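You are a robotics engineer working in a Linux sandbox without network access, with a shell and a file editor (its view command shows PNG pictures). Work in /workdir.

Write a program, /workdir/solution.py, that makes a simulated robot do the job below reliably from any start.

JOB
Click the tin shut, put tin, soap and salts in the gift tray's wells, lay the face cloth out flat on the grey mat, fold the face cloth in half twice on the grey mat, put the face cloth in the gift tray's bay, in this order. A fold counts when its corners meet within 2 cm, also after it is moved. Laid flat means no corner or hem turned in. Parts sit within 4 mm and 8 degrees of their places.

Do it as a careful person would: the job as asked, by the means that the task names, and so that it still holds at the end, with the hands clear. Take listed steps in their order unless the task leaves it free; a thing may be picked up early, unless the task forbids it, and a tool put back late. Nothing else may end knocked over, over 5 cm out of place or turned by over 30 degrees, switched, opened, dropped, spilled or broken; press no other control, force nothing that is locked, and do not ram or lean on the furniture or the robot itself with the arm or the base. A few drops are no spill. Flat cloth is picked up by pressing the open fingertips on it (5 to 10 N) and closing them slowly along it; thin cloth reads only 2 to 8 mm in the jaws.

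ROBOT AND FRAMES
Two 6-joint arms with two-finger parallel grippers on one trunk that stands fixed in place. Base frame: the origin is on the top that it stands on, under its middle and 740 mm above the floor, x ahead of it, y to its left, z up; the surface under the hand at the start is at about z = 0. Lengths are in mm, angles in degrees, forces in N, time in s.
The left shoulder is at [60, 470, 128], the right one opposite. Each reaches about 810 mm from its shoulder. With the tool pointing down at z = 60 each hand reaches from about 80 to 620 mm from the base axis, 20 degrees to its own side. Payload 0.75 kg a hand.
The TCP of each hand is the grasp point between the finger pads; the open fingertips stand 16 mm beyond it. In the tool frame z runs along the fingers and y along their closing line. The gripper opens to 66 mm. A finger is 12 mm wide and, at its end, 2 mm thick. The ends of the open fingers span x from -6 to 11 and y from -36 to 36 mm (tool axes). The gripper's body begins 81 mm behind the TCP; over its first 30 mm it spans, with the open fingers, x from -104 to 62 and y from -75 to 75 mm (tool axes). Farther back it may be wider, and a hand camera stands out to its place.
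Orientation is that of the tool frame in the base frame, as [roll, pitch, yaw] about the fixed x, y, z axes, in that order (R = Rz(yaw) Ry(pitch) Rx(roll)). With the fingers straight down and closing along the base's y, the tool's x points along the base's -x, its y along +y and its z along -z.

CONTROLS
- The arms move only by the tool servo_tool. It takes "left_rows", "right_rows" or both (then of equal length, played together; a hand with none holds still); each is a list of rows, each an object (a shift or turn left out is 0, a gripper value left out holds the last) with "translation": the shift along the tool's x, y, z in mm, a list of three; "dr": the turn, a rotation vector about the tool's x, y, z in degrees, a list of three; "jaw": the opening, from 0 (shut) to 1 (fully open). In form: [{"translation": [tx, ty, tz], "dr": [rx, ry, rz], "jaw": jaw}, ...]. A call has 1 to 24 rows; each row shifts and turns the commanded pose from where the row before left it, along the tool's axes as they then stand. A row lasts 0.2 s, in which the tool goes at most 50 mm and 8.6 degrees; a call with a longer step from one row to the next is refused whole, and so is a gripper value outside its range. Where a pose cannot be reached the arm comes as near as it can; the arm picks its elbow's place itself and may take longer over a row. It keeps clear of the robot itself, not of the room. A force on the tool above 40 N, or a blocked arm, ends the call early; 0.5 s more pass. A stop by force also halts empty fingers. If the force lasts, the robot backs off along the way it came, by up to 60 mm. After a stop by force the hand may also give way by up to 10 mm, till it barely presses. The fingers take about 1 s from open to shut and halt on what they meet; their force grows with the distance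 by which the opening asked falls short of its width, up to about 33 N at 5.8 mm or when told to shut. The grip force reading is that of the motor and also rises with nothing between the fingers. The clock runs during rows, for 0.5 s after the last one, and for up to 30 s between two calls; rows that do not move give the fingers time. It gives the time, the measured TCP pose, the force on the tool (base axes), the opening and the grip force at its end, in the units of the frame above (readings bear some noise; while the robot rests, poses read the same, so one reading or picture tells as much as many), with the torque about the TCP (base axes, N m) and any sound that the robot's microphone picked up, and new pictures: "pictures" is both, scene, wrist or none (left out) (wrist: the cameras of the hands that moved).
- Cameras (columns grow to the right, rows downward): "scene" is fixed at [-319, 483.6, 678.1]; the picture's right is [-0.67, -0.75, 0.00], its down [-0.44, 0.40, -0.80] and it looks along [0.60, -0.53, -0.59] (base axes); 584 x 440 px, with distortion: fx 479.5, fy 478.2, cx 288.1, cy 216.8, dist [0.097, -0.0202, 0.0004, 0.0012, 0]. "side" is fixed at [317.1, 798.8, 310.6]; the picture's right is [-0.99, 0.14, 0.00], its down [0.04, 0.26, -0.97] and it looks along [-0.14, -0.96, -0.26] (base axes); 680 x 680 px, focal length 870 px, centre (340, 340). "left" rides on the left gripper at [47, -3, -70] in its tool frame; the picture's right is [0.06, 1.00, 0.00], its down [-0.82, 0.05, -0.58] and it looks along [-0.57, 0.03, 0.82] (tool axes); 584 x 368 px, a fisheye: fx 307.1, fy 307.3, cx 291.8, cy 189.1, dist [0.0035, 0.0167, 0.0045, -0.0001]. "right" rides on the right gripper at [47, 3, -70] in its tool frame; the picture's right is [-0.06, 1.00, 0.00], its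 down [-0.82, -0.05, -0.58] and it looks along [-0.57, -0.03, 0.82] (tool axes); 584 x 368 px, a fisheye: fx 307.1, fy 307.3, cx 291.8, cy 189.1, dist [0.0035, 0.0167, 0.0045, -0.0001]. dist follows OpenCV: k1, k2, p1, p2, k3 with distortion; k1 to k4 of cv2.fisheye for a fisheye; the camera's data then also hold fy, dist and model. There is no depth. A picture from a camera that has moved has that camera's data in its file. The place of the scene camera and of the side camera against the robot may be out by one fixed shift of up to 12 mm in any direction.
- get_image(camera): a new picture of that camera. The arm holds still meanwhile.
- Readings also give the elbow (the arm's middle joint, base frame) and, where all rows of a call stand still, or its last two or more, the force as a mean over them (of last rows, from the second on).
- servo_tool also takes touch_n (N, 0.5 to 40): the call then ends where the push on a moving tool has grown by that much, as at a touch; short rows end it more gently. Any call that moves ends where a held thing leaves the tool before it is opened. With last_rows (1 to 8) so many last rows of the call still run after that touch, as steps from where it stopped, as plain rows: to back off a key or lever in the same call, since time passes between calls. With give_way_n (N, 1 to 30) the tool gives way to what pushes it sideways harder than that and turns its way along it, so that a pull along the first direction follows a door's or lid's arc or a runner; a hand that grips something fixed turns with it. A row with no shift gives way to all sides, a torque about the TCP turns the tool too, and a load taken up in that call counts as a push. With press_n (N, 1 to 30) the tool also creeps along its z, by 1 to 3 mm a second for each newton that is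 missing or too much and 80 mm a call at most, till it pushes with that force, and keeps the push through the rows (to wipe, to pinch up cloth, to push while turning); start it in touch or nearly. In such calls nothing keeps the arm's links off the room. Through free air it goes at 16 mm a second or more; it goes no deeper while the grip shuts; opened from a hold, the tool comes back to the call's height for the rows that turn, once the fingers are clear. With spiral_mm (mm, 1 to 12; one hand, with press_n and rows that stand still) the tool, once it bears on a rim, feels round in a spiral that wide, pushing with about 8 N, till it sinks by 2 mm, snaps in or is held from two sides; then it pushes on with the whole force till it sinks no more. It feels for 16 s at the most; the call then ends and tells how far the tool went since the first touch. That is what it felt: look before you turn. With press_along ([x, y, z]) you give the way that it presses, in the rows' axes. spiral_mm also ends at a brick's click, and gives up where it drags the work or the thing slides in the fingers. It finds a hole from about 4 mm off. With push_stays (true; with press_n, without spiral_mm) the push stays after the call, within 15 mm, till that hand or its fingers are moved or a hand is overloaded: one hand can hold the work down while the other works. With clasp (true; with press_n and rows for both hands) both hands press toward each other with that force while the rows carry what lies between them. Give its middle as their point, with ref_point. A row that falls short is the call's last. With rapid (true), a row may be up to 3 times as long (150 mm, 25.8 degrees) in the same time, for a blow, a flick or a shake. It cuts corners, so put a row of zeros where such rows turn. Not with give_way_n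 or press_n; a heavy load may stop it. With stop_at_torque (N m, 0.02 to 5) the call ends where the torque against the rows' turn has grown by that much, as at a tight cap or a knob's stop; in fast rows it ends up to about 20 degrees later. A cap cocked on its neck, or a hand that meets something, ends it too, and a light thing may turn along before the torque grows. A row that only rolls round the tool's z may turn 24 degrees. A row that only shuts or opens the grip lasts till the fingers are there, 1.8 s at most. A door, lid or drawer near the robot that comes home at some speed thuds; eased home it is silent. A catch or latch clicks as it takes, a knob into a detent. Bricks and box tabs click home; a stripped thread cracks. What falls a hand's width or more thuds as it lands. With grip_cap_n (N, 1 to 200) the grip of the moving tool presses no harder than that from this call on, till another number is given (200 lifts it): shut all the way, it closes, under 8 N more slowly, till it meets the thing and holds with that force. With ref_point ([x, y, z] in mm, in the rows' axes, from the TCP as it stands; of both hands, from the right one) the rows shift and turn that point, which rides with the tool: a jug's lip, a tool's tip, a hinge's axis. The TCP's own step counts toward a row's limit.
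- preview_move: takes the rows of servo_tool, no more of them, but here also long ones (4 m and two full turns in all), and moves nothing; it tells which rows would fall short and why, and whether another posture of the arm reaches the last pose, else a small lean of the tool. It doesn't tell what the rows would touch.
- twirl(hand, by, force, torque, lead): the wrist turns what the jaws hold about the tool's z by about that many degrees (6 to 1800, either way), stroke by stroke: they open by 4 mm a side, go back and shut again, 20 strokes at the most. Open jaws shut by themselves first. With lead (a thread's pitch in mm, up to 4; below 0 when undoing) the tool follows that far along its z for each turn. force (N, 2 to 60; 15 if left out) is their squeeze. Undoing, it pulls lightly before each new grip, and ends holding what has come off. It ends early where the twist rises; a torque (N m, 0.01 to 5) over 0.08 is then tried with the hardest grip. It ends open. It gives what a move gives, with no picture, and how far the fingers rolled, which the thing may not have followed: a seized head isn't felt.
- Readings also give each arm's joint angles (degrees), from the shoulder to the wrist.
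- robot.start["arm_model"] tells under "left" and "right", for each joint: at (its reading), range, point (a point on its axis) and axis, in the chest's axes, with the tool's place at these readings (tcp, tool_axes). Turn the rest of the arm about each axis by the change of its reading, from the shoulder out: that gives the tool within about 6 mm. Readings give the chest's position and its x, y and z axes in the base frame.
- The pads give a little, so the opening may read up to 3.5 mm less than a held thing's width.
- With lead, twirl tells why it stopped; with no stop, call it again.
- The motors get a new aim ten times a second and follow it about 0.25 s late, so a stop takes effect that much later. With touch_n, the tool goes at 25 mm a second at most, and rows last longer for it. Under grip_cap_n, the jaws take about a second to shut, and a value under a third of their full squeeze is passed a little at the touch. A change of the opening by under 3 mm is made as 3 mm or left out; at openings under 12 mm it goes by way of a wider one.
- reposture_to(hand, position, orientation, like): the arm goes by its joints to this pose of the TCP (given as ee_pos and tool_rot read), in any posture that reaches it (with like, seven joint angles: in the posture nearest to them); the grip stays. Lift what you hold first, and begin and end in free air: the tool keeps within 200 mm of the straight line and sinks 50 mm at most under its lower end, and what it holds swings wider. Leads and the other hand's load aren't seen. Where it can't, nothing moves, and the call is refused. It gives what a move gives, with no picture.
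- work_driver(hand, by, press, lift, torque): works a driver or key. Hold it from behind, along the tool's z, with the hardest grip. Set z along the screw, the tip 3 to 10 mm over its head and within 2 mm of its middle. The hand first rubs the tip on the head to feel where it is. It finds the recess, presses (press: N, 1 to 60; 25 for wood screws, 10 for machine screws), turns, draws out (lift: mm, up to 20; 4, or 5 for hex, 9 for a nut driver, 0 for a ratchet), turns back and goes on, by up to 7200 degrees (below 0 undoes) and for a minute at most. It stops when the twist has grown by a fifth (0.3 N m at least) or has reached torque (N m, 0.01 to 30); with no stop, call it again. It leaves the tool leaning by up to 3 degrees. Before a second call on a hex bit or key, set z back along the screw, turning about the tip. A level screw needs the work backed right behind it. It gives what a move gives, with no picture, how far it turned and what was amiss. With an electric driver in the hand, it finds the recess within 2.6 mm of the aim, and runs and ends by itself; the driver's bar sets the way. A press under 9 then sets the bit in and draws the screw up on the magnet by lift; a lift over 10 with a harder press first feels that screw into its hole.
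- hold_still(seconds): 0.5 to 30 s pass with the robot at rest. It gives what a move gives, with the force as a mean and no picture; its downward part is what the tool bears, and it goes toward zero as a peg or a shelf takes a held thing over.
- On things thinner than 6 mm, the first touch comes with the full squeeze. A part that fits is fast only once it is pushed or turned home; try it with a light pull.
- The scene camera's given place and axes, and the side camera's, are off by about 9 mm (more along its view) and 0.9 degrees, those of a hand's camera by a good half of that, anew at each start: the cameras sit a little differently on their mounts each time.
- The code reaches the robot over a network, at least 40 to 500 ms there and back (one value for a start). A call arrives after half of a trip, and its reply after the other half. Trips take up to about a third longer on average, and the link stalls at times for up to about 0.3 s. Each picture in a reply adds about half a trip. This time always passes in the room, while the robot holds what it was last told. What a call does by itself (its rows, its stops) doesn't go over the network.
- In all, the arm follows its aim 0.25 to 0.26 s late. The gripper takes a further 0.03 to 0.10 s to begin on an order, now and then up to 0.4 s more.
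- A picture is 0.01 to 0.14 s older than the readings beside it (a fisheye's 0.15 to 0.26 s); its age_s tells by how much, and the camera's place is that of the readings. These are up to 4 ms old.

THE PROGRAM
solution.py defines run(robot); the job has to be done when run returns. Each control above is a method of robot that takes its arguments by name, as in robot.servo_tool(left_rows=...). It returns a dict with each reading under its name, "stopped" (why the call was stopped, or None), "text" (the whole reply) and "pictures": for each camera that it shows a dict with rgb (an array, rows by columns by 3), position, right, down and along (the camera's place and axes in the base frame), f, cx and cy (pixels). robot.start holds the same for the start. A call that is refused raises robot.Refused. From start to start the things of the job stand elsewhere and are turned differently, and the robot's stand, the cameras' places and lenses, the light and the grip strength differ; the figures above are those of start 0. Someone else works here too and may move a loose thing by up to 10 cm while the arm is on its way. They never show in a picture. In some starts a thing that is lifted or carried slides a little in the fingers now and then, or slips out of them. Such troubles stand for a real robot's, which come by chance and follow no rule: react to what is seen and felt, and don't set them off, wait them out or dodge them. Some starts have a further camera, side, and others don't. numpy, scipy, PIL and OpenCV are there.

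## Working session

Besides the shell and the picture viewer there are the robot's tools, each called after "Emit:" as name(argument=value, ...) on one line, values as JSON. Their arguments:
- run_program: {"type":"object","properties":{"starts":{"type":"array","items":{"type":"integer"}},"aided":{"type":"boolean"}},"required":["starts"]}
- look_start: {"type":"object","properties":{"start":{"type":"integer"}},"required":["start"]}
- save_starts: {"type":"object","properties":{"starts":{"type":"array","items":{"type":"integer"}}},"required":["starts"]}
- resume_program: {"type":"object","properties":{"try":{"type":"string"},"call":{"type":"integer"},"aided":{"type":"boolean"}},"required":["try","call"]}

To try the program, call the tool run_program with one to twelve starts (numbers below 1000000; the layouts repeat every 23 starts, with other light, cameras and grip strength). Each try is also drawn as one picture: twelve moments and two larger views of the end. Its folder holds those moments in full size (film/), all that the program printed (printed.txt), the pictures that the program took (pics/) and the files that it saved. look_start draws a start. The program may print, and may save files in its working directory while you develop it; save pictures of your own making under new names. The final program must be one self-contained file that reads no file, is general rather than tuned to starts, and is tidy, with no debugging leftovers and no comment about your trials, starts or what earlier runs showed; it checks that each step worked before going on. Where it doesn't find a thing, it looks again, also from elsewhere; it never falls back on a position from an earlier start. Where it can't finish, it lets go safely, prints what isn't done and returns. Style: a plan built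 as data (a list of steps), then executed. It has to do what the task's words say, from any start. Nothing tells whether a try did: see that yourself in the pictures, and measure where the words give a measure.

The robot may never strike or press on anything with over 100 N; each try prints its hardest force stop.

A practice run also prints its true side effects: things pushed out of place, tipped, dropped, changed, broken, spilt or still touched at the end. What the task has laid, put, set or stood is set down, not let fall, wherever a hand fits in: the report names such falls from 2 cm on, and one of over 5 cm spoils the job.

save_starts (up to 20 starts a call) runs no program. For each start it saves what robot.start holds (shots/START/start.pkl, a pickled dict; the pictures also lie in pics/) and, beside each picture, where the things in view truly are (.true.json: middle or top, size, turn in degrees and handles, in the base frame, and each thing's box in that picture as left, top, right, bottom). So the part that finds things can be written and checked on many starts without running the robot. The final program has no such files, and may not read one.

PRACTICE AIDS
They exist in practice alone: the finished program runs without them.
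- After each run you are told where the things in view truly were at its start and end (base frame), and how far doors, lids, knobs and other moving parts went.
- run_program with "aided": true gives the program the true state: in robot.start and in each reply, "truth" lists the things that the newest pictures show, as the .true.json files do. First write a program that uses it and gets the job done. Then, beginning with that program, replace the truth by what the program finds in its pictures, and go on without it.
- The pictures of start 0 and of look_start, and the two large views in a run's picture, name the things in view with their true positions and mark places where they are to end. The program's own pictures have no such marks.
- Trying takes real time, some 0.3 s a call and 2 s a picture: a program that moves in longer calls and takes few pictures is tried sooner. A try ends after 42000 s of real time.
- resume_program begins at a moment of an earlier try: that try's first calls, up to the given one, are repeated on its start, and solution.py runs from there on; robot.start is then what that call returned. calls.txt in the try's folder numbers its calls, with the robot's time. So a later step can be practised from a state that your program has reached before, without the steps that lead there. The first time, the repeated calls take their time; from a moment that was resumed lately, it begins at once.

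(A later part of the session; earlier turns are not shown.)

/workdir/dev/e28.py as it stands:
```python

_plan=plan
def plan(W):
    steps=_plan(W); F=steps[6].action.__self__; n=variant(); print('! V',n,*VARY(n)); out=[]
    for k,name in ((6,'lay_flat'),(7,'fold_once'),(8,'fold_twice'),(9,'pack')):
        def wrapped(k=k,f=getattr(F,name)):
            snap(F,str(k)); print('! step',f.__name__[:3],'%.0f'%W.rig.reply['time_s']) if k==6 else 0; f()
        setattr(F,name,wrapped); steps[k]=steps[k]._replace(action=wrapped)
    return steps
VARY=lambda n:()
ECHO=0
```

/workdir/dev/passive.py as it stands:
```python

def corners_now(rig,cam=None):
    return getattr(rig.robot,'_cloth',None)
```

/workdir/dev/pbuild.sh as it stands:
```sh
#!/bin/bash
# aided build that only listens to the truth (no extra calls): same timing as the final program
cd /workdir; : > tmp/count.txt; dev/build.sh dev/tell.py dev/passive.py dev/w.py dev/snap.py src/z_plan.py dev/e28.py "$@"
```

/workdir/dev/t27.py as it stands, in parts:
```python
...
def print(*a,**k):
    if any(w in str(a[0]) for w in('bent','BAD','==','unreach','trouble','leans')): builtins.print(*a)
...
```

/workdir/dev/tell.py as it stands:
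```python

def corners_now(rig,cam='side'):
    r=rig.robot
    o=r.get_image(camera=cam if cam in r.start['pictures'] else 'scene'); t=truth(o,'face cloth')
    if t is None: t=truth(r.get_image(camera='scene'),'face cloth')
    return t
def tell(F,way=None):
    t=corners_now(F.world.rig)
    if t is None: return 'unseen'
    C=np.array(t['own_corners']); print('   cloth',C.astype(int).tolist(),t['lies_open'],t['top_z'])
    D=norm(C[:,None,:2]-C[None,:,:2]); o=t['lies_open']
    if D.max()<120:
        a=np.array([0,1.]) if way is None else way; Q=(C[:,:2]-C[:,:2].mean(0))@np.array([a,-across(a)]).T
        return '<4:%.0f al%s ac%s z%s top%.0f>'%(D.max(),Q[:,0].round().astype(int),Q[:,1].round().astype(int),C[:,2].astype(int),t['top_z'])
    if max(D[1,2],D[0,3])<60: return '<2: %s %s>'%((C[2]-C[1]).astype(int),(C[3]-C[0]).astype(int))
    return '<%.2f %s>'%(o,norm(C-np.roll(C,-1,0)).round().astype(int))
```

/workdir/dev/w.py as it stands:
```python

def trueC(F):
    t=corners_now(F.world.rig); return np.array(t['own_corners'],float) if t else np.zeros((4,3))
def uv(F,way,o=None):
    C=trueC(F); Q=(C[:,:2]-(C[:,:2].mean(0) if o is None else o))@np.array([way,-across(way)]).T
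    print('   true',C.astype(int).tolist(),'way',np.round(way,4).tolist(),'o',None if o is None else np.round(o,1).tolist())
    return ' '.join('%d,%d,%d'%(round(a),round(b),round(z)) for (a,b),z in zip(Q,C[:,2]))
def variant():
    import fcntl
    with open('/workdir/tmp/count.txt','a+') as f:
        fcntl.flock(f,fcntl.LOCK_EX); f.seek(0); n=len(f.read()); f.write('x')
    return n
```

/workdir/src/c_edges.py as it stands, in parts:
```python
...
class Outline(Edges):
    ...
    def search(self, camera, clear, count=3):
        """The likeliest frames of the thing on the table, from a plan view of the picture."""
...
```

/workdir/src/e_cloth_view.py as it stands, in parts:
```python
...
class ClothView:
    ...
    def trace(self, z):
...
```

```bash
cd /workdir && cat src/g_packer.py
```

```text
# ---------------------------------------------------------------- handling tin, lid, soap and salts

class Hold:
    """A part in the jaws: its frame in the tool's, and how the camera saw it when it was taken."""

    def __init__(self, part, local, seen):
        self.part, self.local, self.seen = part, local, seen

    def pose(self, foot, yaw):
        """The hand's pose that has the part's foot at this point."""
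        pose = stance(foot, foot[2], yaw)
        pose[:3] += foot - (tool_frame(pose) @ self.local)[:3, 3]
        return pose


class Packer:
    """The left hand's work with the small parts."""

    VIEWS = ((270, 60, -5), (270, -60, -5), (330, 150, -15), (330, -130, -15), (400, 0, -25), (400, 120, -30))

    def __init__(self, world):
        self.world, self.rig, self.arm = world, world.rig, world.rig.left
        self.places = {}
        self.seated = set()
        self.tray_seen, self.tray_home = False, None

    # ------------------------------------------------------------ seeing

    def ground(self, point):
        """The height of what a part would stand on at a point; None far from the tray."""
        local = carry(inverse(self.world.tray), raised(point, 0))
        if outside_box(local, (0, 0), TRAY_SIZE) > 0:
            return 0.0 if norm(local) < 350 and norm(point[:2]) > 65 else None
        return BAY_FLOOR if outside_box(local, BAY_CENTRE, BAY_SIZE) < 0 else TRAY_TOP

    def well(self, part):
        centre, depth = WELLS[part]
        return self.world.tray @ flat_frame(*centre, 0, TRAY_TOP - depth)

    def picture(self, hold=None, search=False):
        """The newest picture; the tray's place is brought up to date from it."""
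        camera = self.world.camera(self.arm)
        places = dict(self.places)
        if hold:
            places[hold.part] = self.arm.true_tool() @ hold.local
        hidden = sum(cover(camera, carry(place, part.bulk)) for part, place in places.items()) > 0
        self.tray_seen = self.world.follow_tray(camera, hidden, search)
        self.places.update({part: self.well(part) for part in self.seated})
        return camera

    def spot(self, part, camera, hold=None, least=0.55):
        """Update a part's place from a picture if it shows better than `least`; its score then, else 0."""
        view = PartView(part, camera)
        if hold:
            view.clear &= ~ndimage.binary_dilation(hold.part.colour(camera.rgb) > 0.3, iterations=3)
        place, score = view.near(self.places[part]) if part in self.places else (None, 0.0)
        if score < 0.8:
            elsewhere = view.search(self.ground)
            place, score = elsewhere if elsewhere[1] > score + 0.12 else (place, score)
        print("   spot", part.name, "%.2f" % score, None if place is None else carry(inverse(self.world.tray), place[:3, 3]))  # DEBUG
        if score <= least:
            return 0.0
        self.places[part] = place
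        return score

    def find(self, *parts):
        """Look over the tray, from further places if need be, till all these parts have shown well."""
        scores = dict.fromkeys(parts, 0.55)
        for distance, twist, tilt in self.VIEWS:
            if self.world.look(self.arm, carry(self.world.tray, raised(BAY_CENTRE, 0)), distance, twist, tilt):
                camera = self.picture(search=True)
                for part in {*self.places, *parts} - self.seated if self.tray_seen else ():
                    least = scores.get(part, 0.8)
                    scores[part] = self.spot(part, camera, least=min(least, 0.85)) or least
                if min(scores.values()) >= 0.8:
                    return
        missing = [part.name for part in parts if scores[part] == 0.55]
        if missing:
            raise Trouble(" and ".join(missing) + " could not be found")

    def in_jaws(self, part, local):
        """Where the newest picture shows the held part in the tool's frame, or None."""
        camera = Camera(self.rig.reply["pictures"][self.arm.side])
        camera.place = self.arm.mount
        seen, score = PartView(part, camera).near(local, rises=True)
        print("   in jaws", "%.2f" % score, seen[:3, 3] - local[:3, 3], self.arm.gap)  # DEBUG
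        return seen if score > 0.5 and self.grips(part) else None

    def grips(self, part):
        return self.arm.gap > part.width - 6

    # ------------------------------------------------------------ planning

    def finger_room(self, part, pose, opening):
        """How far the opened fingers stay from the other parts and from the tray's walls."""
        fingers = pose[:2] + np.outer([-1, 1], across(heading(pose[3]))) * (opening / 2 + 3)
        room = [norm(fingers - place[:2, 3]).min() - other.radius - 6 - 0.3 * (place[2, 3] + other.height - pose[2])
                for other, place in self.places.items()
                if other is not part and place[2, 3] + other.height > pose[2] - 3
                and norm(place[:2, 3] - pose[:2]) > 15]
        if pose[2] < TRAY_TOP + 1.5:
            local = carry(inverse(self.world.tray), raised(fingers, 0))
            walls = np.maximum(-outside_box(local, BAY_CENTRE, BAY_SIZE), outside_box(local, (0, 0), TRAY_SIZE))
            room.append(walls.min() - 7)
        return min(room + [10.0])

    def best_stance(self, part, place, opening, goal=None):
        """The hand's pose for a part at `place` that also suits `goal`; a round part is not turned on the way."""
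        goal = place if goal is None else goal
        spin = 0 if part.round else wrap(bearing(goal[:, 1]) - bearing(place[:, 1]), 180)
        over_walls = np.clip(TRAY_TOP + 2 - place[2, 3], part.grip_height, max(part.height - 8, part.grip_height))
        choices = []
        for more in range(0, 360, 15 if part.round else 180):
            yaw = self.arm.facing(place[:2, 3], bearing(place[:, 1]) + more)
            for height in {part.grip_height, over_walls}:
                first, last = (stance(spot[:2, 3], spot[2, 3] + height, yaw + turned)
                               for spot, turned in ((place, 0), (goal, spin)))
                room = min(self.finger_room(part, first, opening), self.finger_room(part, last, part.width + 12))
                choices.append((abs(yaw + spin / 2 - self.arm.outward(first)) / 60 + height / 4 - room, first, last))
        for _, first, last in sorted(choices, key=lambda choice: choice[0]):
            if self.world.can_stand(self.arm, first, 20) and self.world.can_stand(self.arm, last, 20):
                return first
        if goal is place:
            raise Trouble(part.name + " is out of reach")
        return self.best_stance(part, place, opening)

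    def route(self, hold, start, end):
        """A path of poses that keeps the held part and the fingers clear of the other parts."""
        foot = min((tool_frame(pose) @ hold.local)[2, 3] for pose in (start, end))
        tall = [(other, place) for other, place in self.places.items() if place[2, 3] + other.height > foot - 4]
        reach = max(hold.part.radius, hold.part.width / 2 + 12) + 5
        for side in sorted(range(-120, 121, 20), key=abs):
            middle = shifted((start + end) / 2, across(unit(end[:2] - start[:2])) * side)
            if self.world.can_stand(self.arm, middle) and all(
                    distance_to_leg(place[:2, 3], a[:2], b[:2]) > other.radius + reach
                    for other, place in tall for a, b in ((start, middle), (middle, end))):
                return [start, middle, end]
        rise = max([place[2, 3] + other.height + 8 - foot for other, place in tall] + [0])
        return [shifted(start, up=rise), shifted(end, up=rise), end]

    def free_spot(self, part):
        """The place in the bay that is farthest from its walls and from the other parts."""
        def room(place):
            walls = -outside_box(carry(inverse(self.world.tray), place[:3, 3]), BAY_CENTRE, BAY_SIZE)
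            return min([walls] + [norm(other[:2, 3] - place[:2, 3]) - 30
                                  for key, other in self.places.items() if key is not part])
        return max((self.world.tray @ flat_frame(BAY_CENTRE[0] + x, BAY_CENTRE[1] + y, 0, BAY_FLOOR)
                    for x in range(-50, 51, 25) for y in range(-50, 51, 25)), key=room)

    # ------------------------------------------------------------ acting

    def rise(self, jaw=None):
        pose = self.arm.goal
        self.rig.go(self.arm, shifted(pose, up=max(95 - pose[2], 30)), speed=120, jaw=jaw)

    def pick(self, part, goal=None):
        """Take a part after two close looks at it; None if it is not where it was or is not held."""
        arm, opening = self.arm, min(part.width + 20, FULL_GAP)
        grasp = self.best_stance(part, self.places[part], opening, goal)
        top = self.places[part][2, 3] + part.height
        hover = shifted(grasp, heading(grasp[3]) * (-35 if part is SALTS else 0), max(85, top + 25) - grasp[2])
        self.world.travel(arm, hover, height=95, jaw=FULL_GAP, rest=2, pictures="wrist")
        for close in (False, True):
            before = self.places[part]
            if (not self.spot(part, self.picture(), least=0.4)
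                    or norm((self.places[part] - before)[:2, 3]) > (4 if close else 15)):
                self.rise()
                return None
            place = self.places[part]
            grasp[:2] = place[:2, 3]
            if not part.round:
                grasp[3] += wrap(bearing(place[:, 1]) - grasp[3], 180)
            if not close:
                self.rig.go(arm, shifted(grasp, up=top + 9 - grasp[2]), speed=90, rest=2, pictures="wrist")
        self.rig.lower(arm, grasp, (10, 4.5, 0), jaw=opening)
        self.rig.stay([arm], 3, jaw=0, pictures="wrist")
        local = inverse(arm.true_tool()) @ flat_frame(*place[:2, 3], arm.pose()[3] + 90, place[2, 3])
        local[1, 3] = 0
        seen = self.in_jaws(part, local)
        if seen is None:
            self.let_go(part)
            return None
        del self.places[part]
        return Hold(part, seen if norm((seen - local)[:3, 3]) > 6 else local, seen)

    def let_go(self, part):
        self.rig.stay([self.arm], jaw=min(part.width + 12, FULL_GAP))
        self.rise()

    def bring(self, hold, place, rim, aside=0.0):
        """Carry the held part over `place`, or `aside` of it, a little above `rim`; False if it is lost.
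        The tall tube goes higher, as it can slide far down in the jaws."""
        arm, part, now = self.arm, hold.part, self.arm.goal
        yaw = now[3] + (0 if part.round else wrap(bearing(place[:, 1]) - now[3], 180))
        seated = hold.pose(place[:3, 3], yaw)
        if not self.world.can_stand(arm, seated) or self.finger_room(part, seated, part.width + 12) < 0:
            yaw = self.best_stance(part, place, part.width + 12)[3]
        point = place[:2, 3] + heading(yaw) * aside
        tops = [other[2, 3] + key.height - 6 for key, other in self.places.items()
                if aside and norm(other[:2, 3] - point) < key.radius + part.radius + 15]
        end = hold.pose(raised(point, max(rim, TRAY_TOP, *tops) + (26 if part is SALTS else 14)), yaw)
        start = shifted(now, up=max(end[2] - now[2], 0))
        return self.rig.go(arm, start, *self.route(hold, start, end), speed=90, rest=2, pictures="wrist")

    def slide(self, hold):
        """Allow for what the part has slid in the jaws; how far it slid, or None if it is gone."""
        seen = self.in_jaws(hold.part, hold.seen) if self.arm.side in self.rig.reply["pictures"] else None
        if seen is None:
            return None
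        slid = (seen - hold.seen)[:3, 3] * [1, 0, 1]
        if norm(slid) > 1.2:
            hold.local, hold.seen = frame(slid) @ hold.local, seen
        if norm(slid) > 10:
            self.keep_tray_home()
        return norm(slid)

    def feel_in(self, hold, place, rim):
        """Lower the part into a seat, circling lightly on its rim; True if it got down to `place`."""
        arm = self.arm
        yaw = arm.goal[3] + (0 if hold.part.round else wrap(bearing(place[:, 1]) - arm.goal[3], 180))
        mouth, depth = hold.pose(raised(place[:2, 3], rim), yaw), rim - place[2, 3]
        circles = [shifted(mouth, heading(45 * k) * (1.2 + 0.11 * k), -2 - 0.09 * k) for k in range(16)]
        if not (self.rig.lower(arm, mouth, (9.5, 5.5, 2)) and self.rig.play(
                {arm: [mouth] + [shifted(mouth, up=-2)] * 2 + circles + [shifted(mouth, up=-5)] * 3})):
            return False
        print("   felt", arm.pose() - mouth, arm.force)  # DEBUG
        if arm.pose()[2] > mouth[2] - 2.2:
            return False
        mouth[:2] = (mouth[:2] + arm.pose()[:2]) / 2
        if depth > 14 and not (self.rig.lower(arm, mouth, (-8,)) and arm.force[2] < 6.5
                               and arm.pose()[2] < mouth[2] - 5):
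            return False
        print("   half", arm.pose() - mouth, arm.force)  # DEBUG
        self.rig.lower(arm, mouth, (-depth,))
        print("   down", arm.pose() - mouth, arm.force)  # DEBUG
        return arm.pose()[2] < mouth[2] - depth + 2.5

    def set_down(self, hold):
        """Put the held part back on the bay's floor."""
        place = self.free_spot(hold.part)
        if self.bring(hold, place, TRAY_TOP) and self.grips(hold.part):
            self.slide(hold)
            self.rig.lower(self.arm, hold.pose(place[:3, 3], self.arm.goal[3]), (6, -1))
        self.places[hold.part] = place
        self.let_go(hold.part)

    def seat(self, part):
        """The frame that a part is to get to, and the height of the rim round it."""
        if part is LID:
            tin = self.places[TIN]
            return tin @ frame([0, 0, TIN.height - 6.5]), tin[2, 3] + TIN.height
        return self.well(part), TRAY_TOP

    def deliver(self, part):
        """Carry a part into its seat, which is looked at once more on the way, and let it go."""
        hold = self.pick(part, self.seat(part)[0])
        if hold is None:
            return False
        touched, aside = False, 40 if part is LID else 0
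        for _ in range(5):
            place, rim = self.seat(part)
            self.bring(hold, place, rim, aside)
            slid = self.slide(hold)
            if not self.grips(part):
                self.rise(jaw=FULL_GAP)
                return False
            if slid is None or (touched and slid > 2.5):
                break
            camera = self.picture(hold, search=True)
            if not (self.spot(TIN, camera, hold) if part is LID else self.tray_seen):
                if aside:
                    break
                aside = 40
                continue
            if norm((self.seat(part)[0] - place)[:2, 3]) > 10:
                continue
            place, rim = self.seat(part)
            if aside and not (self.bring(hold, place, rim) and self.slide(hold) is not None):
                continue
            if self.feel_in(hold, place, rim):
                self.let_go(part)
                if part is not LID:
                    self.places[part] = place
                return True
            touched = True
        self.set_down(hold)
        return False

    # ------------------------------------------------------------ the steps

    def press_lid(self):
        """Press the lid home with shut fingers, harder till it snaps."""
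        arm, place = self.arm, self.places[SHUT_TIN]
        touch = stance(place[:2, 3], place[2, 3] + SHUT_TIN.height + 2, arm.goal[3])
        self.world.travel(arm, shifted(touch, up=25), jaw=0, rest=4)
        self.rig.lower(arm, touch, (8, 2))
        snaps = self.rig.snaps
        for force in (14, 30):
            if self.rig.snaps == snaps:
                self.rig.stay([arm], 12, press_n=force)
        self.rise()

    def shut_tin(self):
        self.find(TIN, LID, SOAP, SALTS)
        for _ in range(5):
            snaps = self.rig.snaps
            if self.deliver(LID):
                self.places[SHUT_TIN] = self.places.pop(TIN)
                if self.rig.snaps == snaps:
                    self.press_lid()
                if self.rig.snaps > snaps:
                    return
                self.places[TIN] = self.places.pop(SHUT_TIN)
                self.places[LID] = self.places[TIN] @ frame([0, 0, TIN.height - 4])
                hold = self.pick(LID)
                if hold:
                    self.set_down(hold)
            self.find(TIN, LID)
        raise Trouble("the tin did not click shut")

    def sits_in_well(self, part):
        """Whether a close look shows the part down in its well."""
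        for _ in range(2):
            pose = self.best_stance(part, self.well(part), 0)
            self.world.travel(self.arm, stance(pose[:2] - heading(pose[3]) * 30, 100, pose[3]), height=100,
                              jaw=FULL_GAP, rest=2, pictures="wrist")
            before = self.world.tray
            camera = self.picture(search=True)
            if norm((self.world.tray - before)[:2, 3]) < 10:
                break
        place, score = PartView(part.sunk(WELLS[part][1]), camera).near(self.well(part), rises=True)
        off = inverse(self.well(part)) @ place
        print("!  sits", part.name, "%.2f" % score, off[:3, 3], "%.1f" % bearing(off[:, 0]))  # DEBUG
        return score > 0.55 and norm(off[:2, 3]) < 5 and off[2, 3] < 0.65 * WELLS[part][1]

    def find_tray(self):
        for distance, twist, tilt in self.VIEWS:
            if self.world.look(self.arm, self.world.tray[:2, 3], distance + 40, twist, tilt):
                self.picture(search=True)
                if self.tray_seen:
                    return
        raise Trouble("the gift tray could not be found")

    def wall_grip(self, shift):
        """A pose astride the bay's wall, as nearly in line with the tray's middle and the shift as may be."""
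        tray, half = self.world.tray, np.array(TRAY_SIZE) / 2 - 3
        spots = [((side * half[0], y), 90) for side in (-1, 1) for y in range(-115, 11, 25)]
        spots += [((x, -half[1]), 0) for x in range(-75, 76, 25)]
        spots = [(carry(tray, raised(local, 0))[:2], bearing(tray[:, 0]) + yaw) for local, yaw in spots]
        for point, yaw in sorted(spots, key=lambda spot: abs((spot[0] - tray[:2, 3]) @ across(shift))):
            pose = stance(point, BAY_FLOOR + 7, self.arm.facing(point, yaw, 180))
            if all(self.world.can_stand(self.arm, shifted(pose, share * shift), 30) for share in (0, 1)):
                return pose
        raise Trouble("the gift tray's wall is out of reach")

    def keep_tray_home(self):
        """Note where the tray stood before the hand, or a part that hung low in it, may have shifted it."""
        if self.tray_home is None:
            self.tray_home = self.world.tray[:2, 3]

    def put_tray_back(self):
        if self.tray_home is not None:
            self.slide_tray(self.tray_home)

    def slide_tray(self, point):
        """Slide the tray by its wall till its middle is at that point."""
        self.keep_tray_home()
        for _ in range(4):
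            self.find_tray()
            shift = point - self.world.tray[:2, 3]
            print("!  tray off", shift, "%.1f" % bearing(self.world.tray[:, 0]))  # DEBUG
            if norm(shift) < 12:
                return
            pose = self.wall_grip(shift)
            self.world.travel(self.arm, shifted(pose, up=45), jaw=26, rest=3)
            if self.rig.lower(self.arm, pose, (18, 0)):
                self.rig.stay([self.arm], 3, jaw=0)
                if self.arm.gap > 2 and self.rig.go(self.arm, shifted(pose, shift + unit(shift) * 9), speed=50):
                    self.world.places[TRAY] = frame(raised(shift, 0)) @ self.world.tray
                self.rig.stay([self.arm], 2, jaw=24)
            self.rise()
        raise Trouble("the gift tray would not slide")

    def fill_well(self, part):
        for attempt in range(6):
            if attempt or part not in self.places:
                self.find(part)
            over_well = norm((self.places[part] - self.well(part))[:2, 3]) < 8
            if over_well and self.sits_in_well(part) or self.deliver(part) and self.sits_in_well(part):
                self.seated.add(part)
                return
            print("! again", part.name)  # DEBUG
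        raise Trouble(part.name + " did not go into the well")
```

```bash
cd /workdir && python3 - <<'E'
import glob,re,os
rows=[]
for d in sorted(glob.glob('runs/0[6-8]*_start*')):
    r,s=map(int,re.findall(r'\d+',d)[:2])
    if r<65: continue
    n=len(open(d+'/calls.txt').readlines()) if os.path.exists(d+'/calls.txt') else 0
    st=''
    if os.path.exists(d+'/trace.txt'):
        step='';
        for l in open(d+'/trace.txt'):
            if l.startswith('!'): step=l[1:].split()[0]
            m=re.search(r'stopped in row (\d+) \((\w+) hand\): the force on the tool passed its limit at (\d+)',l)
            if m: st+=' [%s after %s %sN %s]'%(m[2][0],step,m[3],re.findall(r'\[.*?\]',l)[0])
    rows.append((s%23,r,s,n,st))
import itertools
for k,g in itertools.groupby(sorted(rows),key=lambda x:x[0]):
    g=list(g); print(k,' '.join('%d/%d:%d'%(r,s,n) for _,r,s,n,_ in g))
print()
for k,r,s,n,st in sorted(rows):
    if st and r not in(77,82): print(k,r,s,st)
E
```

```text
0 65/161:192 67/207:280 68/230:185 69/253:202 72/322:174 74/368:203 75/391:184 76/414:191 78/437:191 81/460:182
1 66/185:201 67/208:212 68/231:182 69/254:269 70/277:193 71/300:205 73/346:186 75/392:193 77/415:191 78/438:455 82/461:189
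2 65/163:92 66/163:210 67/209:270 68/232:203 69/255:196 71/278:210 73/347:179 75/393:172 77/416:205 80/439:181 82/462:184
3 65/164:186 67/210:264 68/233:180 69/256:180 71/279:191 73/348:165 74/371:187 75/394:165 77/417:199 80/440:159 82/463:160
4 65/165:196 67/211:204 68/234:179 69/257:221 70/280:198 72/326:167 74/372:252 75/395:169 77/418:179 80/441:157 82/464:178
5 65/166:201 66/189:197 67/212:283 68/235:210 69/258:1051 70/281:210 71/304:211 72/327:179 75/396:175 77/419:211 80/442:198 82/465:205
6 65/167:215 66/190:253 67/213:281 68/236:228 69/259:220 70/282:202 71/305:240 73/351:188 75/397:187 77/420:299 80/443:210 82/466:206
7 66/191:186 67/214:263 69/260:187 72/306:175 74/375:190 75/398:165 77/421:199 80/444:163 82/467:203
8 65/169:214 66/192:216 68/238:214 70/261:224 71/284:210 73/353:210 75/399:198 77/422:226 80/445:290
9 67/216:252 69/262:185 72/308:163 74/377:191 75/400:163 77/423:217 80/446:163 82/469:164
10 65/171:213 66/194:185 67/217:266 69/263:195 71/286:197 73/355:171 75/401:176 77/424:199 80/447:169 82/470:167
11 66/195:202 67/218:177 68/218:192 69/264:193 71/287:190 73/356:166 74/379:184 75/402:169 77/425:224 80/448:170 82/471:157
12 67/219:226 69/265:188 72/311:159 74/380:180 76/403:154 77/426:208 80/449:156 82/472:163
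13 65/174:219 66/197:196 68/243:180 70/266:180 72/312:170 76/404:158 78/427:724 81/450:154 82/473:152
14 65/175:211 68/244:376 70/267:218 71/290:225 73/359:208 74/382:257 76/405:192 78/428:376 81/451:199
15 66/199:167 70/268:218 71/291:214 73/360:188 76/406:198 78/429:3 80/429:11 81/429:186 81/452:184
16 66/200:185 70/269:188 71/292:191 73/361:169 76/407:168 78/430:542 81/453:182
17 65/178:229 70/270:229 72/316:204 74/385:222 76/408:189 78/431:624 81/454:214
18 66/202:182 68/248:193 70/271:191 72/317:170 74/386:191 76/409:169 78/432:809 81/455:165
19 65/180:227 70/272:196 71/295:227 73/364:194 76/410:206 78/433:337 81/456:248
20 72/20:236 73/365:193 76/411:211 78/434:905 81/457:234
21 72/21:180 74/389:208 76/412:187 78/435:388 81/458:185
22 72/22:181 74/390:195 76/413:169 78/436:919 81/459:186

2 66 163  [r after corner 47N [ 200.6 -260.8   19.4]]
2 68 232  [r after corner 48N [ 189.3 -256.    19.4]]
8 66 192  [r after corner 47N [ 204.4 -270.5   19.4]]
14 65 175  [r after corner 53N [ 193.1 -267.5   17.6]]
18 68 248  [r after corner 49N [ 186.1 -262.9   18.2]]
18 70 271  [r after corner 47N [ 189.1 -275.5   17.9]]
18 76 409  [l after V 44N [305.  137.3  60.5]]
19 65 180  [r after corner 49N [ 191.6 -282.    18.5]]
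20 78 434  [r after draw 58N [ 295.1 -549.9   12.4]]
```

```bash
cd /workdir && dev/pbuild.sh && ls runs/081_start456/pics | grep png | tr '\n' ' '; grep -n "sheet\|view\|^#1[5-9][0-9].*\['" runs/081_start456/trace.txt | cut -c1-140 | head -60
```

```text
000_left.png 000_right.png 000_scene.png 000_side.png 002_left.png 004_left.png 005_left.png 007_left.png 008_left.png 010_right.png 011_right.png 013_right.png 014_right.png 019_right.png 026_left.png 027_left.png 029_left.png 030_left.png 032_left.png 033_left.png 038_left.png 040_left.png 041_left.png 057_left.png 059_left.png 063_left.png 065_left.png 074_left.png 075_left.png 077_left.png 081_left.png 082_left.png 093_left.png 095_left.png 096_left.png 101_left.png 102_left.png 112_left.png 114_right.png 116_right.png 118_right.png 120_right.png 129_right.png 131_right.png 141_right.png 142_right.png 145_right.png 146_right.png 155_right.png 156_right.png 159_right.png 160_right.png 168_right.png 169_right.png 177_right.png 178_right.png 186_right.png 187_right.png 189_right.png 190_right.png 193_right.png 194_right.png 203_right.png 204_right.png 212_right.png 213_right.png 215_right.png 216_right.png 219_right.png 220_right.png 227_right.png 228_right.png 231_right.png 232_right.png 234_right.png 235_right.png 238_right.png 239_right.png 242_left.png 242_right.png 247_left.png 247_right.png 252_left.png 252_right.png 254_right.png 255_right.png 257_right.png 263_right.png 267_right.png 270_right.png 271_right.png 272_right.png 275_right.png 276_right.png 277_left.png 279_left.png 291_left.png 292_left.png 171:   view [ 295.8 -495.4] area 0.33 open 0.97
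175:   view [ 295.2 -493.3] area 0.32 open 1.00
186:   view [ 365.6 -200.1] area 0.73 open 1.00
188:!  sheet 0.73 [266. 287. 278. 192.] 34.1 True <0.75 [127 270 274 275]>
201:   view [ 230.4 -150.4] area 0.97 open 0.91
205:   view [ 233.1 -146.7] area 0.99 open 1.00
207:!  sheet 0.99 [278. 276. 281. 281.] 4.1 True <1.00 [275 276 277 278]>
219:   view [ 174.4 -151. ] area 0.99 open 0.95
223:   view [ 174.7 -150.4] area 0.99 open 1.00
225:!  sheet 0.99 [273. 279. 278. 284.] 14.0 True <0.99 [275 269 265 276]>
236:   view [ 242.4 -223.3] area 1.00 open 1.00
246:   view [ 230.  -205.6] area 0.98 open 1.00
248:!  sheet 0.98 [280. 275. 281. 275.] 4.1 True <1.00 [277 277 277 276]>
257:#150 t437.8 w454 R [ 207.2 -119.6  394.1] F[-2. -7. -8.] g66.0/0 ['right'] 
258:#151 t440.8 w456 R [ 207.3 -118.7  394.1] F[-1. -5. -4.] g0.0/24 ['right'] 
259:   view [ 188.6 -135.2] area 1.01 open 0.96
261:#153 t452.0 w462 R [ 194.4 -175.6  439. ] F[5. 6. 9.] g66.0/0 ['right'] 
262:#154 t454.9 w464 R [ 194.2 -175.8  438.9] F[4. 5. 7.] g0.0/26 ['right'] 
263:   view [ 189.  -134.6] area 1.00 open 0.99
265:#156 t465.2 w469 R [ 214.7 -129.6  388. ] F[-0. -2. -2.] g66.0/0 ['right'] 
266:#157 t468.1 w471 R [ 214.7 -129.6  388.3] F[-0. -5. -5.] g0.0/23 ['right'] 
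267:   view [ 188.5 -134.3] area 1.00 open 0.99
269:!  sheet 1.00 [282. 308. 282. 308.] 32.8 True <1.00 [275 277 277 276]>
279:#165 t490.2 w489 R [ 243.7 -188.   392.6] F[-1. -6. -8.] g66.0/0 ['right'] 
280:#166 t493.2 w491 R [ 243.8 -187.6  392.7] F[ 0. -2. -1.] g0.0/26 ['right'] 
281:   view [ 221.6 -197.1] area 1.00 open 1.00
289:#173 t513.0 w517 R [193.8 -95.5 395. ] F[-2. -6. -6.] g66.0/0 ['right'] 
290:#174 t516.0 w522 R [194.8 -94.6 394.1] F[-1. -5. -4.] g0.0/26 ['right'] 
291:   view [ 182.2 -110.8] area 1.00 open 0.97
293:#176 t527.2 w538 R [ 189.8 -149.3  439.9] F[4. 5. 7.] g66.0/0 ['right'] 
294:#177 t530.2 w542 R [ 189.6 -149.6  440. ] F[4. 6. 8.] g0.0/26 ['right'] 
295:   view [ 181.9 -110.5] area 1.00 open 0.99
297:#179 t540.3 w558 R [ 206.3 -105.9  388.8] F[1. 1. 3.] g66.0/0 ['right'] 
298:#180 t543.3 w564 R [ 206.3 -105.8  388. ] F[-1. -2. -1.] g0.0/26 ['right'] 
299:   view [ 180.1 -110.9] area 1.00 open 1.00
301:!  sheet 1.00 [282. 266. 311. 411.] 129.7 True <1.00 [274 277 275 272]>
310:#187 t562.4 w597 R [ 151.  -159.1  394.5] F[ 1.  1. -4.] g65.5/0 ['right'] 
311:#188 t565.3 w603 R [ 151.3 -159.7  395.8] F[-0.  1. -3.] g0.0/25 ['right'] 
312:   view [ 146.1 -171.3] area 1.00 open 0.96
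314:#190 t576.4 w621 R [ 141.8 -148.5  439.5] F[-2. -6. -7.] g66.0/0 ['right'] 
315:#191 t579.3 w626 R [ 142.  -148.2  439.6] F[-2. -4. -8.] g0.0/26 ['right'] 
316:   view [ 148.1 -172.1] area 0.99 open 0.97
318:#193 t590.6 w646 R [ 168.4 -156.7  441.7] F[ 0.  1. -2.] g66.0/0 ['right'] 
319:#194 t593.5 w651 R [ 169.  -157.4  442. ] F[ 0.  1. -1.] g0.0/24 ['right'] 
320:   view [ 146.2 -171.9] area 1.00 open 0.98
322:#196 t603.6 w666 R [ 130.6 -160.5  405.6] F[3. 7. 9.] g66.0/0 ['right'] 
323:#197 t606.5 w670 R [ 130.8 -160.9  405.3] F[2. 3. 4.] g0.0/26 ['right'] 
324:   view [ 148.2 -170.8] area 0.99 open 1.00
326:!  sheet 0.99 [280. 275. 282. 280.] 6.2 True <0.99 [276 275 253 275]>
363:   view [ 225.  -172.8] area 0.51 open 1.00
402:   view [ 218.3 -125.9] area 0.25 open 0.95
406:   view [ 218.9 -125.4] area 0.25 open 1.00
435:   view [184.1 244.1] area 0.24 open 1.00
```

Emit:
run_program(starts=[445,468,491,514,479,502,477,500,480,503,483,484], aided=true)

```text
start 445: the program ran to its end; ended at 489 s after 198 calls; force stops 0; side effects: none; picture: runs/083_start445/film.png
truly, at the start (base frame, mm): scrub tin middle [213.0, 35.0, 23.0], turned 41.0 degrees; soap bar middle [349.0, 29.0, 20.0], turned 33.0 degrees; bath salt tube middle [287.0, 102.0, 37.0], turned 41.0 degrees; tin lid middle [279.0, -37.0, 12.0], turned 41.0 degrees; face cloth middle [294.0, -451.0, 21.0], its own corners [[263.0, -521.0, 5.0], [346.0, -465.0, 3.0], [330.0, -313.0, 3.0], [199.0, -499.0, 6.0]], 34% lying open; grey mat top [185.0, -160.0, 0.0], turned 90.0 degrees; gift tray's bay top [286.0, 28.0, 6.0], turned 41.0 degrees; gift tray middle [259.0, 59.0, 12.0], turned 41.0 degrees
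truly, at the end (base frame, mm): scrub tin middle [144.0, 98.0, 29.0], turned 28.0 degrees; soap bar middle [204.0, 145.0, 28.0], turned 39.0 degrees; bath salt tube middle [256.0, 189.0, 37.0], turned 26.0 degrees; tin lid middle [144.0, 98.0, 44.0], turned 30.0 degrees; face cloth middle [295.0, 9.0, 19.0], its own corners [[209.0, 25.0, 37.0], [199.0, 30.0, 24.0], [206.0, 29.0, 18.0], [215.0, 18.0, 9.0]], 26% lying open; grey mat top [185.0, -160.0, 0.0], turned 90.0 degrees; gift tray's bay top [289.0, 26.0, 6.0], turned 39.0 degrees; gift tray middle [263.0, 58.0, 12.0], turned 39.0 degrees; cotton bud pot middle [675.0, -430.0, 48.0], turned -75.0 degrees
wall 518 s |

start 468: the program ran to its end; ended at 488 s after 184 calls; force stops 0; side effects: none; picture: runs/083_start468/film.png
truly, at the start (base frame, mm): scrub tin middle [213.0, 35.0, 23.0], turned 41.0 degrees; soap bar middle [349.0, 29.0, 20.0], turned 33.0 degrees; bath salt tube middle [287.0, 103.0, 37.0], turned 41.0 degrees; tin lid middle [279.0, -36.0, 12.0], turned 41.0 degrees; face cloth middle [294.0, -450.0, 21.0], its own corners [[263.0, -521.0, 5.0], [346.0, -465.0, 3.0], [330.0, -313.0, 3.0], [199.0, -499.0, 6.0]], 34% lying open; grey mat top [185.0, -160.0, 0.0], turned 90.0 degrees; gift tray's bay top [286.0, 28.0, 6.0], turned 41.0 degrees; gift tray middle [259.0, 59.0, 12.0], turned 41.0 degrees; cotton bud pot middle [675.0, -430.0, 48.0], turned -75.0 degrees; jar candle middle [665.0, -550.0, 45.0], turned -100.0 degrees
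truly, at the end (base frame, mm): scrub tin middle [141.0, 107.0, 29.0], turned 35.0 degrees; soap bar middle [200.0, 154.0, 28.0], turned 39.0 degrees; bath salt tube middle [251.0, 198.0, 37.0], turned 30.0 degrees; tin lid middle [141.0, 107.0, 44.0], turned 37.0 degrees; face cloth middle [292.0, 23.0, 21.0], its own corners [[297.0, 107.0, 36.0], [308.0, 116.0, 23.0], [307.0, 112.0, 15.0], [300.0, 111.0, 9.0]], 25% lying open; grey mat top [185.0, -160.0, 0.0], turned 90.0 degrees; gift tray's bay top [286.0, 36.0, 6.0], turned 39.0 degrees; gift tray middle [260.0, 68.0, 12.0], turned 39.0 degrees; cotton bud pot middle [675.0, -430.0, 48.0], turned -75.0 degrees
wall 542 s |

start 491: the program ran to its end; ended at 545 s after 202 calls; force stops 0; side effects: none; picture: runs/083_start491/film.png
truly, at the start (base frame, mm): scrub tin middle [213.0, 35.0, 23.0], turned 41.0 degrees; soap bar middle [349.0, 29.0, 20.0], turned 33.0 degrees; bath salt tube middle [287.0, 103.0, 37.0], turned 41.0 degrees; tin lid middle [279.0, -36.0, 12.0], turned 41.0 degrees; face cloth middle [294.0, -450.0, 21.0], its own corners [[263.0, -521.0, 5.0], [346.0, -465.0, 3.0], [330.0, -313.0, 3.0], [199.0, -499.0, 6.0]], 34% lying open; grey mat top [185.0, -160.0, 0.0], turned 90.0 degrees; gift tray's bay top [286.0, 28.0, 6.0], turned 41.0 degrees
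truly, at the end (base frame, mm): scrub tin middle [140.0, 106.0, 29.0], turned 31.0 degrees; soap bar middle [199.0, 153.0, 28.0], turned 39.0 degrees; bath salt tube middle [252.0, 197.0, 37.0], turned 45.0 degrees; tin lid middle [140.0, 106.0, 44.0], turned 33.0 degrees; face cloth middle [289.0, 18.0, 21.0], its own corners [[301.0, 101.0, 39.0], [307.0, 113.0, 18.0], [309.0, 108.0, 11.0], [299.0, 104.0, 9.0]], 26% lying open; grey mat top [185.0, -160.0, 0.0], turned 90.0 degrees; gift tray's bay top [286.0, 35.0, 6.0], turned 39.0 degrees; gift tray middle [260.0, 67.0, 12.0], turned 39.0 degrees; cotton bud pot middle [675.0, -430.0, 48.0], turned -75.0 degrees
wall 577 s |

start 514: the program ran to its end; ended at 479 s after 191 calls; force stops 0; side effects: none; picture: runs/083_start514/film.png
truly, at the start (base frame, mm): scrub tin middle [213.0, 35.0, 23.0], turned 41.0 degrees; soap bar middle [349.0, 29.0, 20.0], turned 33.0 degrees; bath salt tube middle [287.0, 102.0, 37.0], turned 41.0 degrees; tin lid middle [279.0, -37.0, 12.0], turned 41.0 degrees; face cloth middle [294.0, -451.0, 21.0], its own corners [[263.0, -521.0, 5.0], [346.0, -465.0, 3.0], [330.0, -313.0, 3.0], [199.0, -499.0, 6.0]], 34% lying open; grey mat top [185.0, -160.0, 0.0], turned 90.0 degrees; gift tray's bay top [286.0, 28.0, 6.0], turned 41.0 degrees
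truly, at the end (base frame, mm): scrub tin middle [143.0, 96.0, 29.0], turned 41.0 degrees; soap bar middle [199.0, 144.0, 28.0], turned 41.0 degrees; bath salt tube middle [250.0, 192.0, 37.0], turned 41.0 degrees; tin lid middle [143.0, 96.0, 44.0], turned 41.0 degrees; face cloth middle [295.0, 23.0, 20.0], its own corners [[206.0, 28.0, 27.0], [197.0, 41.0, 19.0], [206.0, 37.0, 13.0], [212.0, 32.0, 9.0]], 26% lying open; grey mat top [185.0, -160.0, 0.0], turned 90.0 degrees; gift tray's bay top [290.0, 31.0, 6.0], turned 41.0 degrees; gift tray middle [263.0, 62.0, 12.0], turned 41.0 degrees; cotton bud pot middle [675.0, -430.0, 48.0], turned -75.0 degrees
wall 504 s |

start 479: the program ran to its end; ended at 513 s after 196 calls; force stops 0; side effects: none; picture: runs/083_start479/film.png
truly, at the start (base frame, mm): scrub tin middle [145.0, 180.0, 23.0], turned 111.0 degrees; soap bar middle [197.0, 306.0, 20.0], turned 103.0 degrees; bath salt tube middle [107.0, 272.0, 37.0], turned 111.0 degrees; tin lid middle [235.0, 217.0, 12.0], turned 111.0 degrees; face cloth middle [306.0, -510.0, 22.0], its own corners [[281.0, -579.0, 7.0], [360.0, -519.0, 3.0], [319.0, -368.0, 3.0], [214.0, -569.0, 4.0]], 33% lying open; grey mat top [135.0, -160.0, 0.0], turned 90.0 degrees; gift tray's bay top [176.0, 246.0, 6.0], turned 111.0 degrees; gift tray middle [138.0, 231.0, 12.0], turned 111.0 degrees
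truly, at the end (base frame, mm): scrub tin middle [64.0, 128.0, 29.0], turned 107.0 degrees; soap bar middle [36.0, 198.0, 28.0], turned 111.0 degrees; bath salt tube middle [11.0, 263.0, 37.0], turned 112.0 degrees; tin lid middle [64.0, 128.0, 44.0], turned 111.0 degrees; face cloth middle [181.0, 237.0, 18.0], its own corners [[101.0, 278.0, 30.0], [94.0, 286.0, 15.0], [104.0, 288.0, 12.0], [103.0, 272.0, 9.0]], 27% lying open; grey mat top [135.0, -160.0, 0.0], turned 90.0 degrees; gift tray's bay top [176.0, 246.0, 6.0], turned 111.0 degrees; gift tray middle [138.0, 231.0, 12.0], turned 111.0 degrees; cotton bud pot middle [625.0, -430.0, 48.0], turned -75.0 degrees; jar candle middle [615.0, -550.0, 45.0], turned -100.0 degrees
wall 528 s |

start 502: the program ran to its end; ended at 992 s after 351 calls; force stops 0; side effects: none; picture: runs/083_start502/film.png
truly, at the start (base frame, mm): scrub tin middle [145.0, 180.0, 23.0], turned 111.0 degrees; soap bar middle [197.0, 306.0, 20.0], turned 103.0 degrees; bath salt tube middle [107.0, 272.0, 37.0], turned 111.0 degrees; tin lid middle [235.0, 217.0, 12.0], turned 111.0 degrees; face cloth middle [306.0, -510.0, 22.0], its own corners [[280.0, -579.0, 7.0], [360.0, -519.0, 3.0], [319.0, -368.0, 3.0], [214.0, -569.0, 4.0]], 33% lying open; grey mat top [135.0, -160.0, 0.0], turned 90.0 degrees; gift tray's bay top [176.0, 246.0, 6.0], turned 111.0 degrees; gift tray middle [138.0, 231.0, 12.0], turned 111.0 degrees; cotton bud pot middle [625.0, -430.0, 48.0], turned -75.0 degrees; body gel board middle [495.0, -225.0, -201.0], turned -90.0 degrees
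truly, at the end (base frame, mm): scrub tin middle [64.0, 130.0, 29.0], turned 106.0 degrees; soap bar middle [36.0, 199.0, 28.0], turned 111.0 degrees; bath salt tube middle [11.0, 263.0, 37.0], turned 112.0 degrees; tin lid middle [64.0, 130.0, 44.0], turned 111.0 degrees; face cloth middle [178.0, 241.0, 21.0], its own corners [[119.0, 292.0, 35.0], [101.0, 302.0, 27.0], [99.0, 300.0, 19.0], [104.0, 280.0, 9.0]], 25% lying open; grey mat top [135.0, -160.0, 0.0], turned 90.0 degrees; gift tray's bay top [176.0, 246.0, 6.0], turned 111.0 degrees; gift tray middle [138.0, 231.0, 12.0], turned 111.0 degrees; cotton bud pot middle [625.0, -430.0, 48.0], turned -75.0 degrees; jar candle middle [615.0, -550.0, 45.0], turned -100.0 degrees
wall 1071 s |

start 477: the program ran to its end; ended at 504 s after 183 calls; force stops 0; side effects: none; picture: runs/083_start477/film.png
truly, at the start (base frame, mm): scrub tin middle [308.0, 34.0, 23.0], turned 135.0 degrees; soap bar middle [306.0, 170.0, 20.0], turned 127.0 degrees; bath salt tube middle [236.0, 104.0, 37.0], turned 135.0 degrees; tin lid middle [375.0, 104.0, 12.0], turned 135.0 degrees; face cloth middle [287.0, -554.0, 23.0], its own corners [[284.0, -629.0, 5.0], [332.0, -543.0, 3.0], [251.0, -418.0, 3.0], [218.0, -635.0, 4.0]], 31% lying open; grey mat top [185.0, -210.0, 0.0], turned 90.0 degrees; gift tray's bay top [310.0, 107.0, 6.0], turned 135.0 degrees; cotton bud pot middle [675.0, -480.0, 48.0], turned -75.0 degrees; jar candle middle [665.0, -600.0, 45.0], turned -100.0 degrees
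truly, at the end (base frame, mm): scrub tin middle [263.0, -46.0, 29.0], turned 137.0 degrees; soap bar middle [209.0, 9.0, 28.0], turned 136.0 degrees; bath salt tube middle [158.0, 56.0, 37.0], turned 144.0 degrees; tin lid middle [263.0, -46.0, 44.0], turned 140.0 degrees; face cloth middle [312.0, 98.0, 20.0], its own corners [[321.0, 185.0, 30.0], [322.0, 192.0, 19.0], [321.0, 194.0, 12.0], [317.0, 182.0, 9.0]], 26% lying open; grey mat top [185.0, -210.0, 0.0], turned 90.0 degrees; gift tray's bay top [315.0, 109.0, 6.0], turned 136.0 degrees; gift tray middle [287.0, 79.0, 12.0], turned 136.0 degrees
wall 540 s |

start 500: the program ran to its end; ended at 519 s after 194 calls; force stops 0; side effects: none; picture: runs/083_start500/film.png
truly, at the start (base frame, mm): scrub tin middle [308.0, 34.0, 23.0], turned 135.0 degrees; soap bar middle [306.0, 170.0, 20.0], turned 127.0 degrees; bath salt tube middle [236.0, 104.0, 37.0], turned 135.0 degrees; tin lid middle [375.0, 104.0, 12.0], turned 135.0 degrees; face cloth middle [287.0, -554.0, 23.0], its own corners [[284.0, -629.0, 5.0], [332.0, -543.0, 3.0], [251.0, -418.0, 3.0], [218.0, -635.0, 4.0]], 31% lying open; grey mat top [185.0, -210.0, 0.0], turned 90.0 degrees; gift tray's bay top [310.0, 107.0, 6.0], turned 135.0 degrees; cotton bud pot middle [675.0, -480.0, 48.0], turned -75.0 degrees; jar candle middle [665.0, -600.0, 45.0], turned -100.0 degrees
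truly, at the end (base frame, mm): scrub tin middle [265.0, -44.0, 29.0], turned 137.0 degrees; soap bar middle [208.0, 7.0, 28.0], turned 139.0 degrees; bath salt tube middle [157.0, 51.0, 37.0], turned 141.0 degrees; tin lid middle [265.0, -44.0, 44.0], turned 139.0 degrees; face cloth middle [311.0, 97.0, 22.0], its own corners [[313.0, 178.0, 40.0], [300.0, 191.0, 29.0], [315.0, 188.0, 25.0], [304.0, 179.0, 21.0]], 25% lying open; grey mat top [185.0, -210.0, 0.0], turned 90.0 degrees; gift tray's bay top [311.0, 111.0, 6.0], turned 139.0 degrees; gift tray middle [284.0, 80.0, 12.0], turned 139.0 degrees
wall 524 s |

start 480: the program ran to its end; ended at 490 s after 188 calls; force stops 0; side effects: none; picture: runs/083_start480/film.png
truly, at the start (base frame, mm): scrub tin middle [237.0, 86.0, 23.0], turned 91.0 degrees; soap bar middle [329.0, 185.0, 20.0], turned 83.0 degrees; bath salt tube middle [233.0, 186.0, 37.0], turned 91.0 degrees; tin lid middle [334.0, 89.0, 12.0], turned 91.0 degrees; face cloth middle [276.0, -354.0, 21.0], its own corners [[263.0, -429.0, 5.0], [332.0, -355.0, 3.0], [277.0, -213.0, 3.0], [189.0, -424.0, 4.0]], 34% lying open; grey mat top [185.0, -60.0, 0.0], turned 90.0 degrees; gift tray's bay top [289.0, 137.0, 6.0], turned 91.0 degrees; gift tray middle [248.0, 136.0, 12.0], turned 91.0 degrees; cotton bud pot middle [675.0, -330.0, 48.0], turned -75.0 degrees; jar candle middle [665.0, -450.0, 45.0], turned -100.0 degrees
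truly, at the end (base frame, mm): scrub tin middle [141.0, 61.0, 29.0], turned 86.0 degrees; soap bar middle [138.0, 136.0, 28.0], turned 91.0 degrees; bath salt tube middle [138.0, 204.0, 37.0], turned 92.0 degrees; tin lid middle [141.0, 61.0, 44.0], turned 89.0 degrees; face cloth middle [293.0, 129.0, 22.0], its own corners [[225.0, 192.0, 29.0], [223.0, 199.0, 15.0], [230.0, 180.0, 9.0], [248.0, 185.0, 9.0]], 25% lying open; grey mat top [185.0, -60.0, 0.0], turned 90.0 degrees; gift tray's bay top [286.0, 131.0, 6.0], turned 91.0 degrees; gift tray middle [245.0, 130.0, 12.0], turned 91.0 degrees; jar candle middle [665.0, -450.0, 45.0], turned -100.0 degrees
wall 536 s |

start 503: the program ran to its end; ended at 566 s after 223 calls; force stops 0; side effects: none; picture: runs/083_start503/film.png
truly, at the start (base frame, mm): scrub tin middle [237.0, 86.0, 23.0], turned 91.0 degrees; soap bar middle [329.0, 185.0, 20.0], turned 83.0 degrees; bath salt tube middle [233.0, 186.0, 37.0], turned 91.0 degrees; tin lid middle [334.0, 89.0, 12.0], turned 91.0 degrees; face cloth middle [276.0, -354.0, 21.0], its own corners [[263.0, -429.0, 5.0], [332.0, -355.0, 3.0], [277.0, -213.0, 3.0], [189.0, -424.0, 4.0]], 34% lying open; grey mat top [185.0, -60.0, 0.0], turned 90.0 degrees; gift tray's bay top [289.0, 137.0, 6.0], turned 91.0 degrees; gift tray middle [248.0, 136.0, 12.0], turned 91.0 degrees
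truly, at the end (base frame, mm): scrub tin middle [140.0, 65.0, 29.0], turned 91.0 degrees; soap bar middle [140.0, 140.0, 28.0], turned 90.0 degrees; bath salt tube middle [140.0, 208.0, 37.0], turned 82.0 degrees; tin lid middle [140.0, 65.0, 44.0], turned 93.0 degrees; face cloth middle [286.0, 130.0, 23.0], its own corners [[233.0, 199.0, 40.0], [228.0, 207.0, 26.0], [231.0, 203.0, 17.0], [230.0, 190.0, 12.0]], 24% lying open; grey mat top [185.0, -60.0, 0.0], turned 90.0 degrees; gift tray's bay top [287.0, 132.0, 6.0], turned 90.0 degrees; gift tray middle [246.0, 132.0, 12.0], turned 90.0 degrees; jar candle middle [665.0, -450.0, 45.0], turned -100.0 degrees
wall 581 s |

start 483: the program ran to its end; ended at 471 s after 176 calls; force stops 0; side effects: none; picture: runs/083_start483/film.png
truly, at the start (base frame, mm): scrub tin middle [314.0, 137.0, 23.0], turned 147.0 degrees; soap bar middle [282.0, 269.0, 20.0], turned 139.0 degrees; bath salt tube middle [228.0, 189.0, 37.0], turned 147.0 degrees; tin lid middle [364.0, 220.0, 12.0], turned 147.0 degrees; face cloth middle [283.0, -546.0, 22.0], its own corners [[252.0, -615.0, 6.0], [335.0, -558.0, 3.0], [316.0, -409.0, 3.0], [188.0, -594.0, 5.0]], 33% lying open; grey mat top [185.0, -160.0, 0.0], turned 90.0 degrees; gift tray's bay top [300.0, 209.0, 6.0], turned 147.0 degrees; gift tray middle [278.0, 174.0, 12.0], turned 147.0 degrees; cotton bud pot middle [675.0, -430.0, 48.0], turned -75.0 degrees
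truly, at the end (base frame, mm): scrub tin middle [277.0, 48.0, 29.0], turned 146.0 degrees; soap bar middle [216.0, 89.0, 28.0], turned 147.0 degrees; bath salt tube middle [157.0, 126.0, 37.0], turned 149.0 degrees; tin lid middle [277.0, 48.0, 44.0], turned 148.0 degrees; face cloth middle [297.0, 205.0, 18.0], its own corners [[285.0, 288.0, 35.0], [283.0, 301.0, 27.0], [292.0, 299.0, 20.0], [281.0, 289.0, 9.0]], 26% lying open; grey mat top [185.0, -160.0, 0.0], turned 90.0 degrees; gift tray's bay top [300.0, 209.0, 6.0], turned 147.0 degrees; gift tray middle [278.0, 174.0, 12.0], turned 147.0 degrees
wall 467 s |

start 484: the program ran to its end; ended at 446 s after 171 calls; force stops 0; side effects: none; picture: runs/083_start484/film.png
truly, at the start (base frame, mm): scrub tin middle [242.0, 87.0, 23.0], turned 88.0 degrees; soap bar middle [340.0, 181.0, 20.0], turned 80.0 degrees; bath salt tube middle [244.0, 187.0, 37.0], turned 88.0 degrees; tin lid middle [339.0, 85.0, 12.0], turned 88.0 degrees; face cloth middle [306.0, -437.0, 22.0], its own corners [[272.0, -508.0, 3.0], [355.0, -454.0, 3.0], [352.0, -302.0, 3.0], [209.0, -481.0, 4.0]], 33% lying open; grey mat top [185.0, -110.0, 0.0], turned 90.0 degrees; gift tray's bay top [297.0, 135.0, 6.0], turned 88.0 degrees; gift tray middle [256.0, 136.0, 12.0], turned 88.0 degrees
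truly, at the end (base frame, mm): scrub tin middle [148.0, 73.0, 29.0], turned 84.0 degrees; soap bar middle [149.0, 147.0, 28.0], turned 88.0 degrees; bath salt tube middle [153.0, 216.0, 37.0], turned 87.0 degrees; tin lid middle [148.0, 73.0, 44.0], turned 88.0 degrees; face cloth middle [293.0, 127.0, 19.0], its own corners [[238.0, 194.0, 35.0], [234.0, 202.0, 22.0], [234.0, 202.0, 15.0], [232.0, 194.0, 9.0]], 25% lying open; grey mat top [185.0, -110.0, 0.0], turned 90.0 degrees; gift tray's bay top [297.0, 135.0, 6.0], turned 88.0 degrees; gift tray middle [256.0, 136.0, 12.0], turned 88.0 degrees; cotton bud pot middle [675.0, -380.0, 48.0], turned -75.0 degrees; jar candle middle [665.0, -500.0, 45.0], turned -100.0 degrees
wall 475 s |
```

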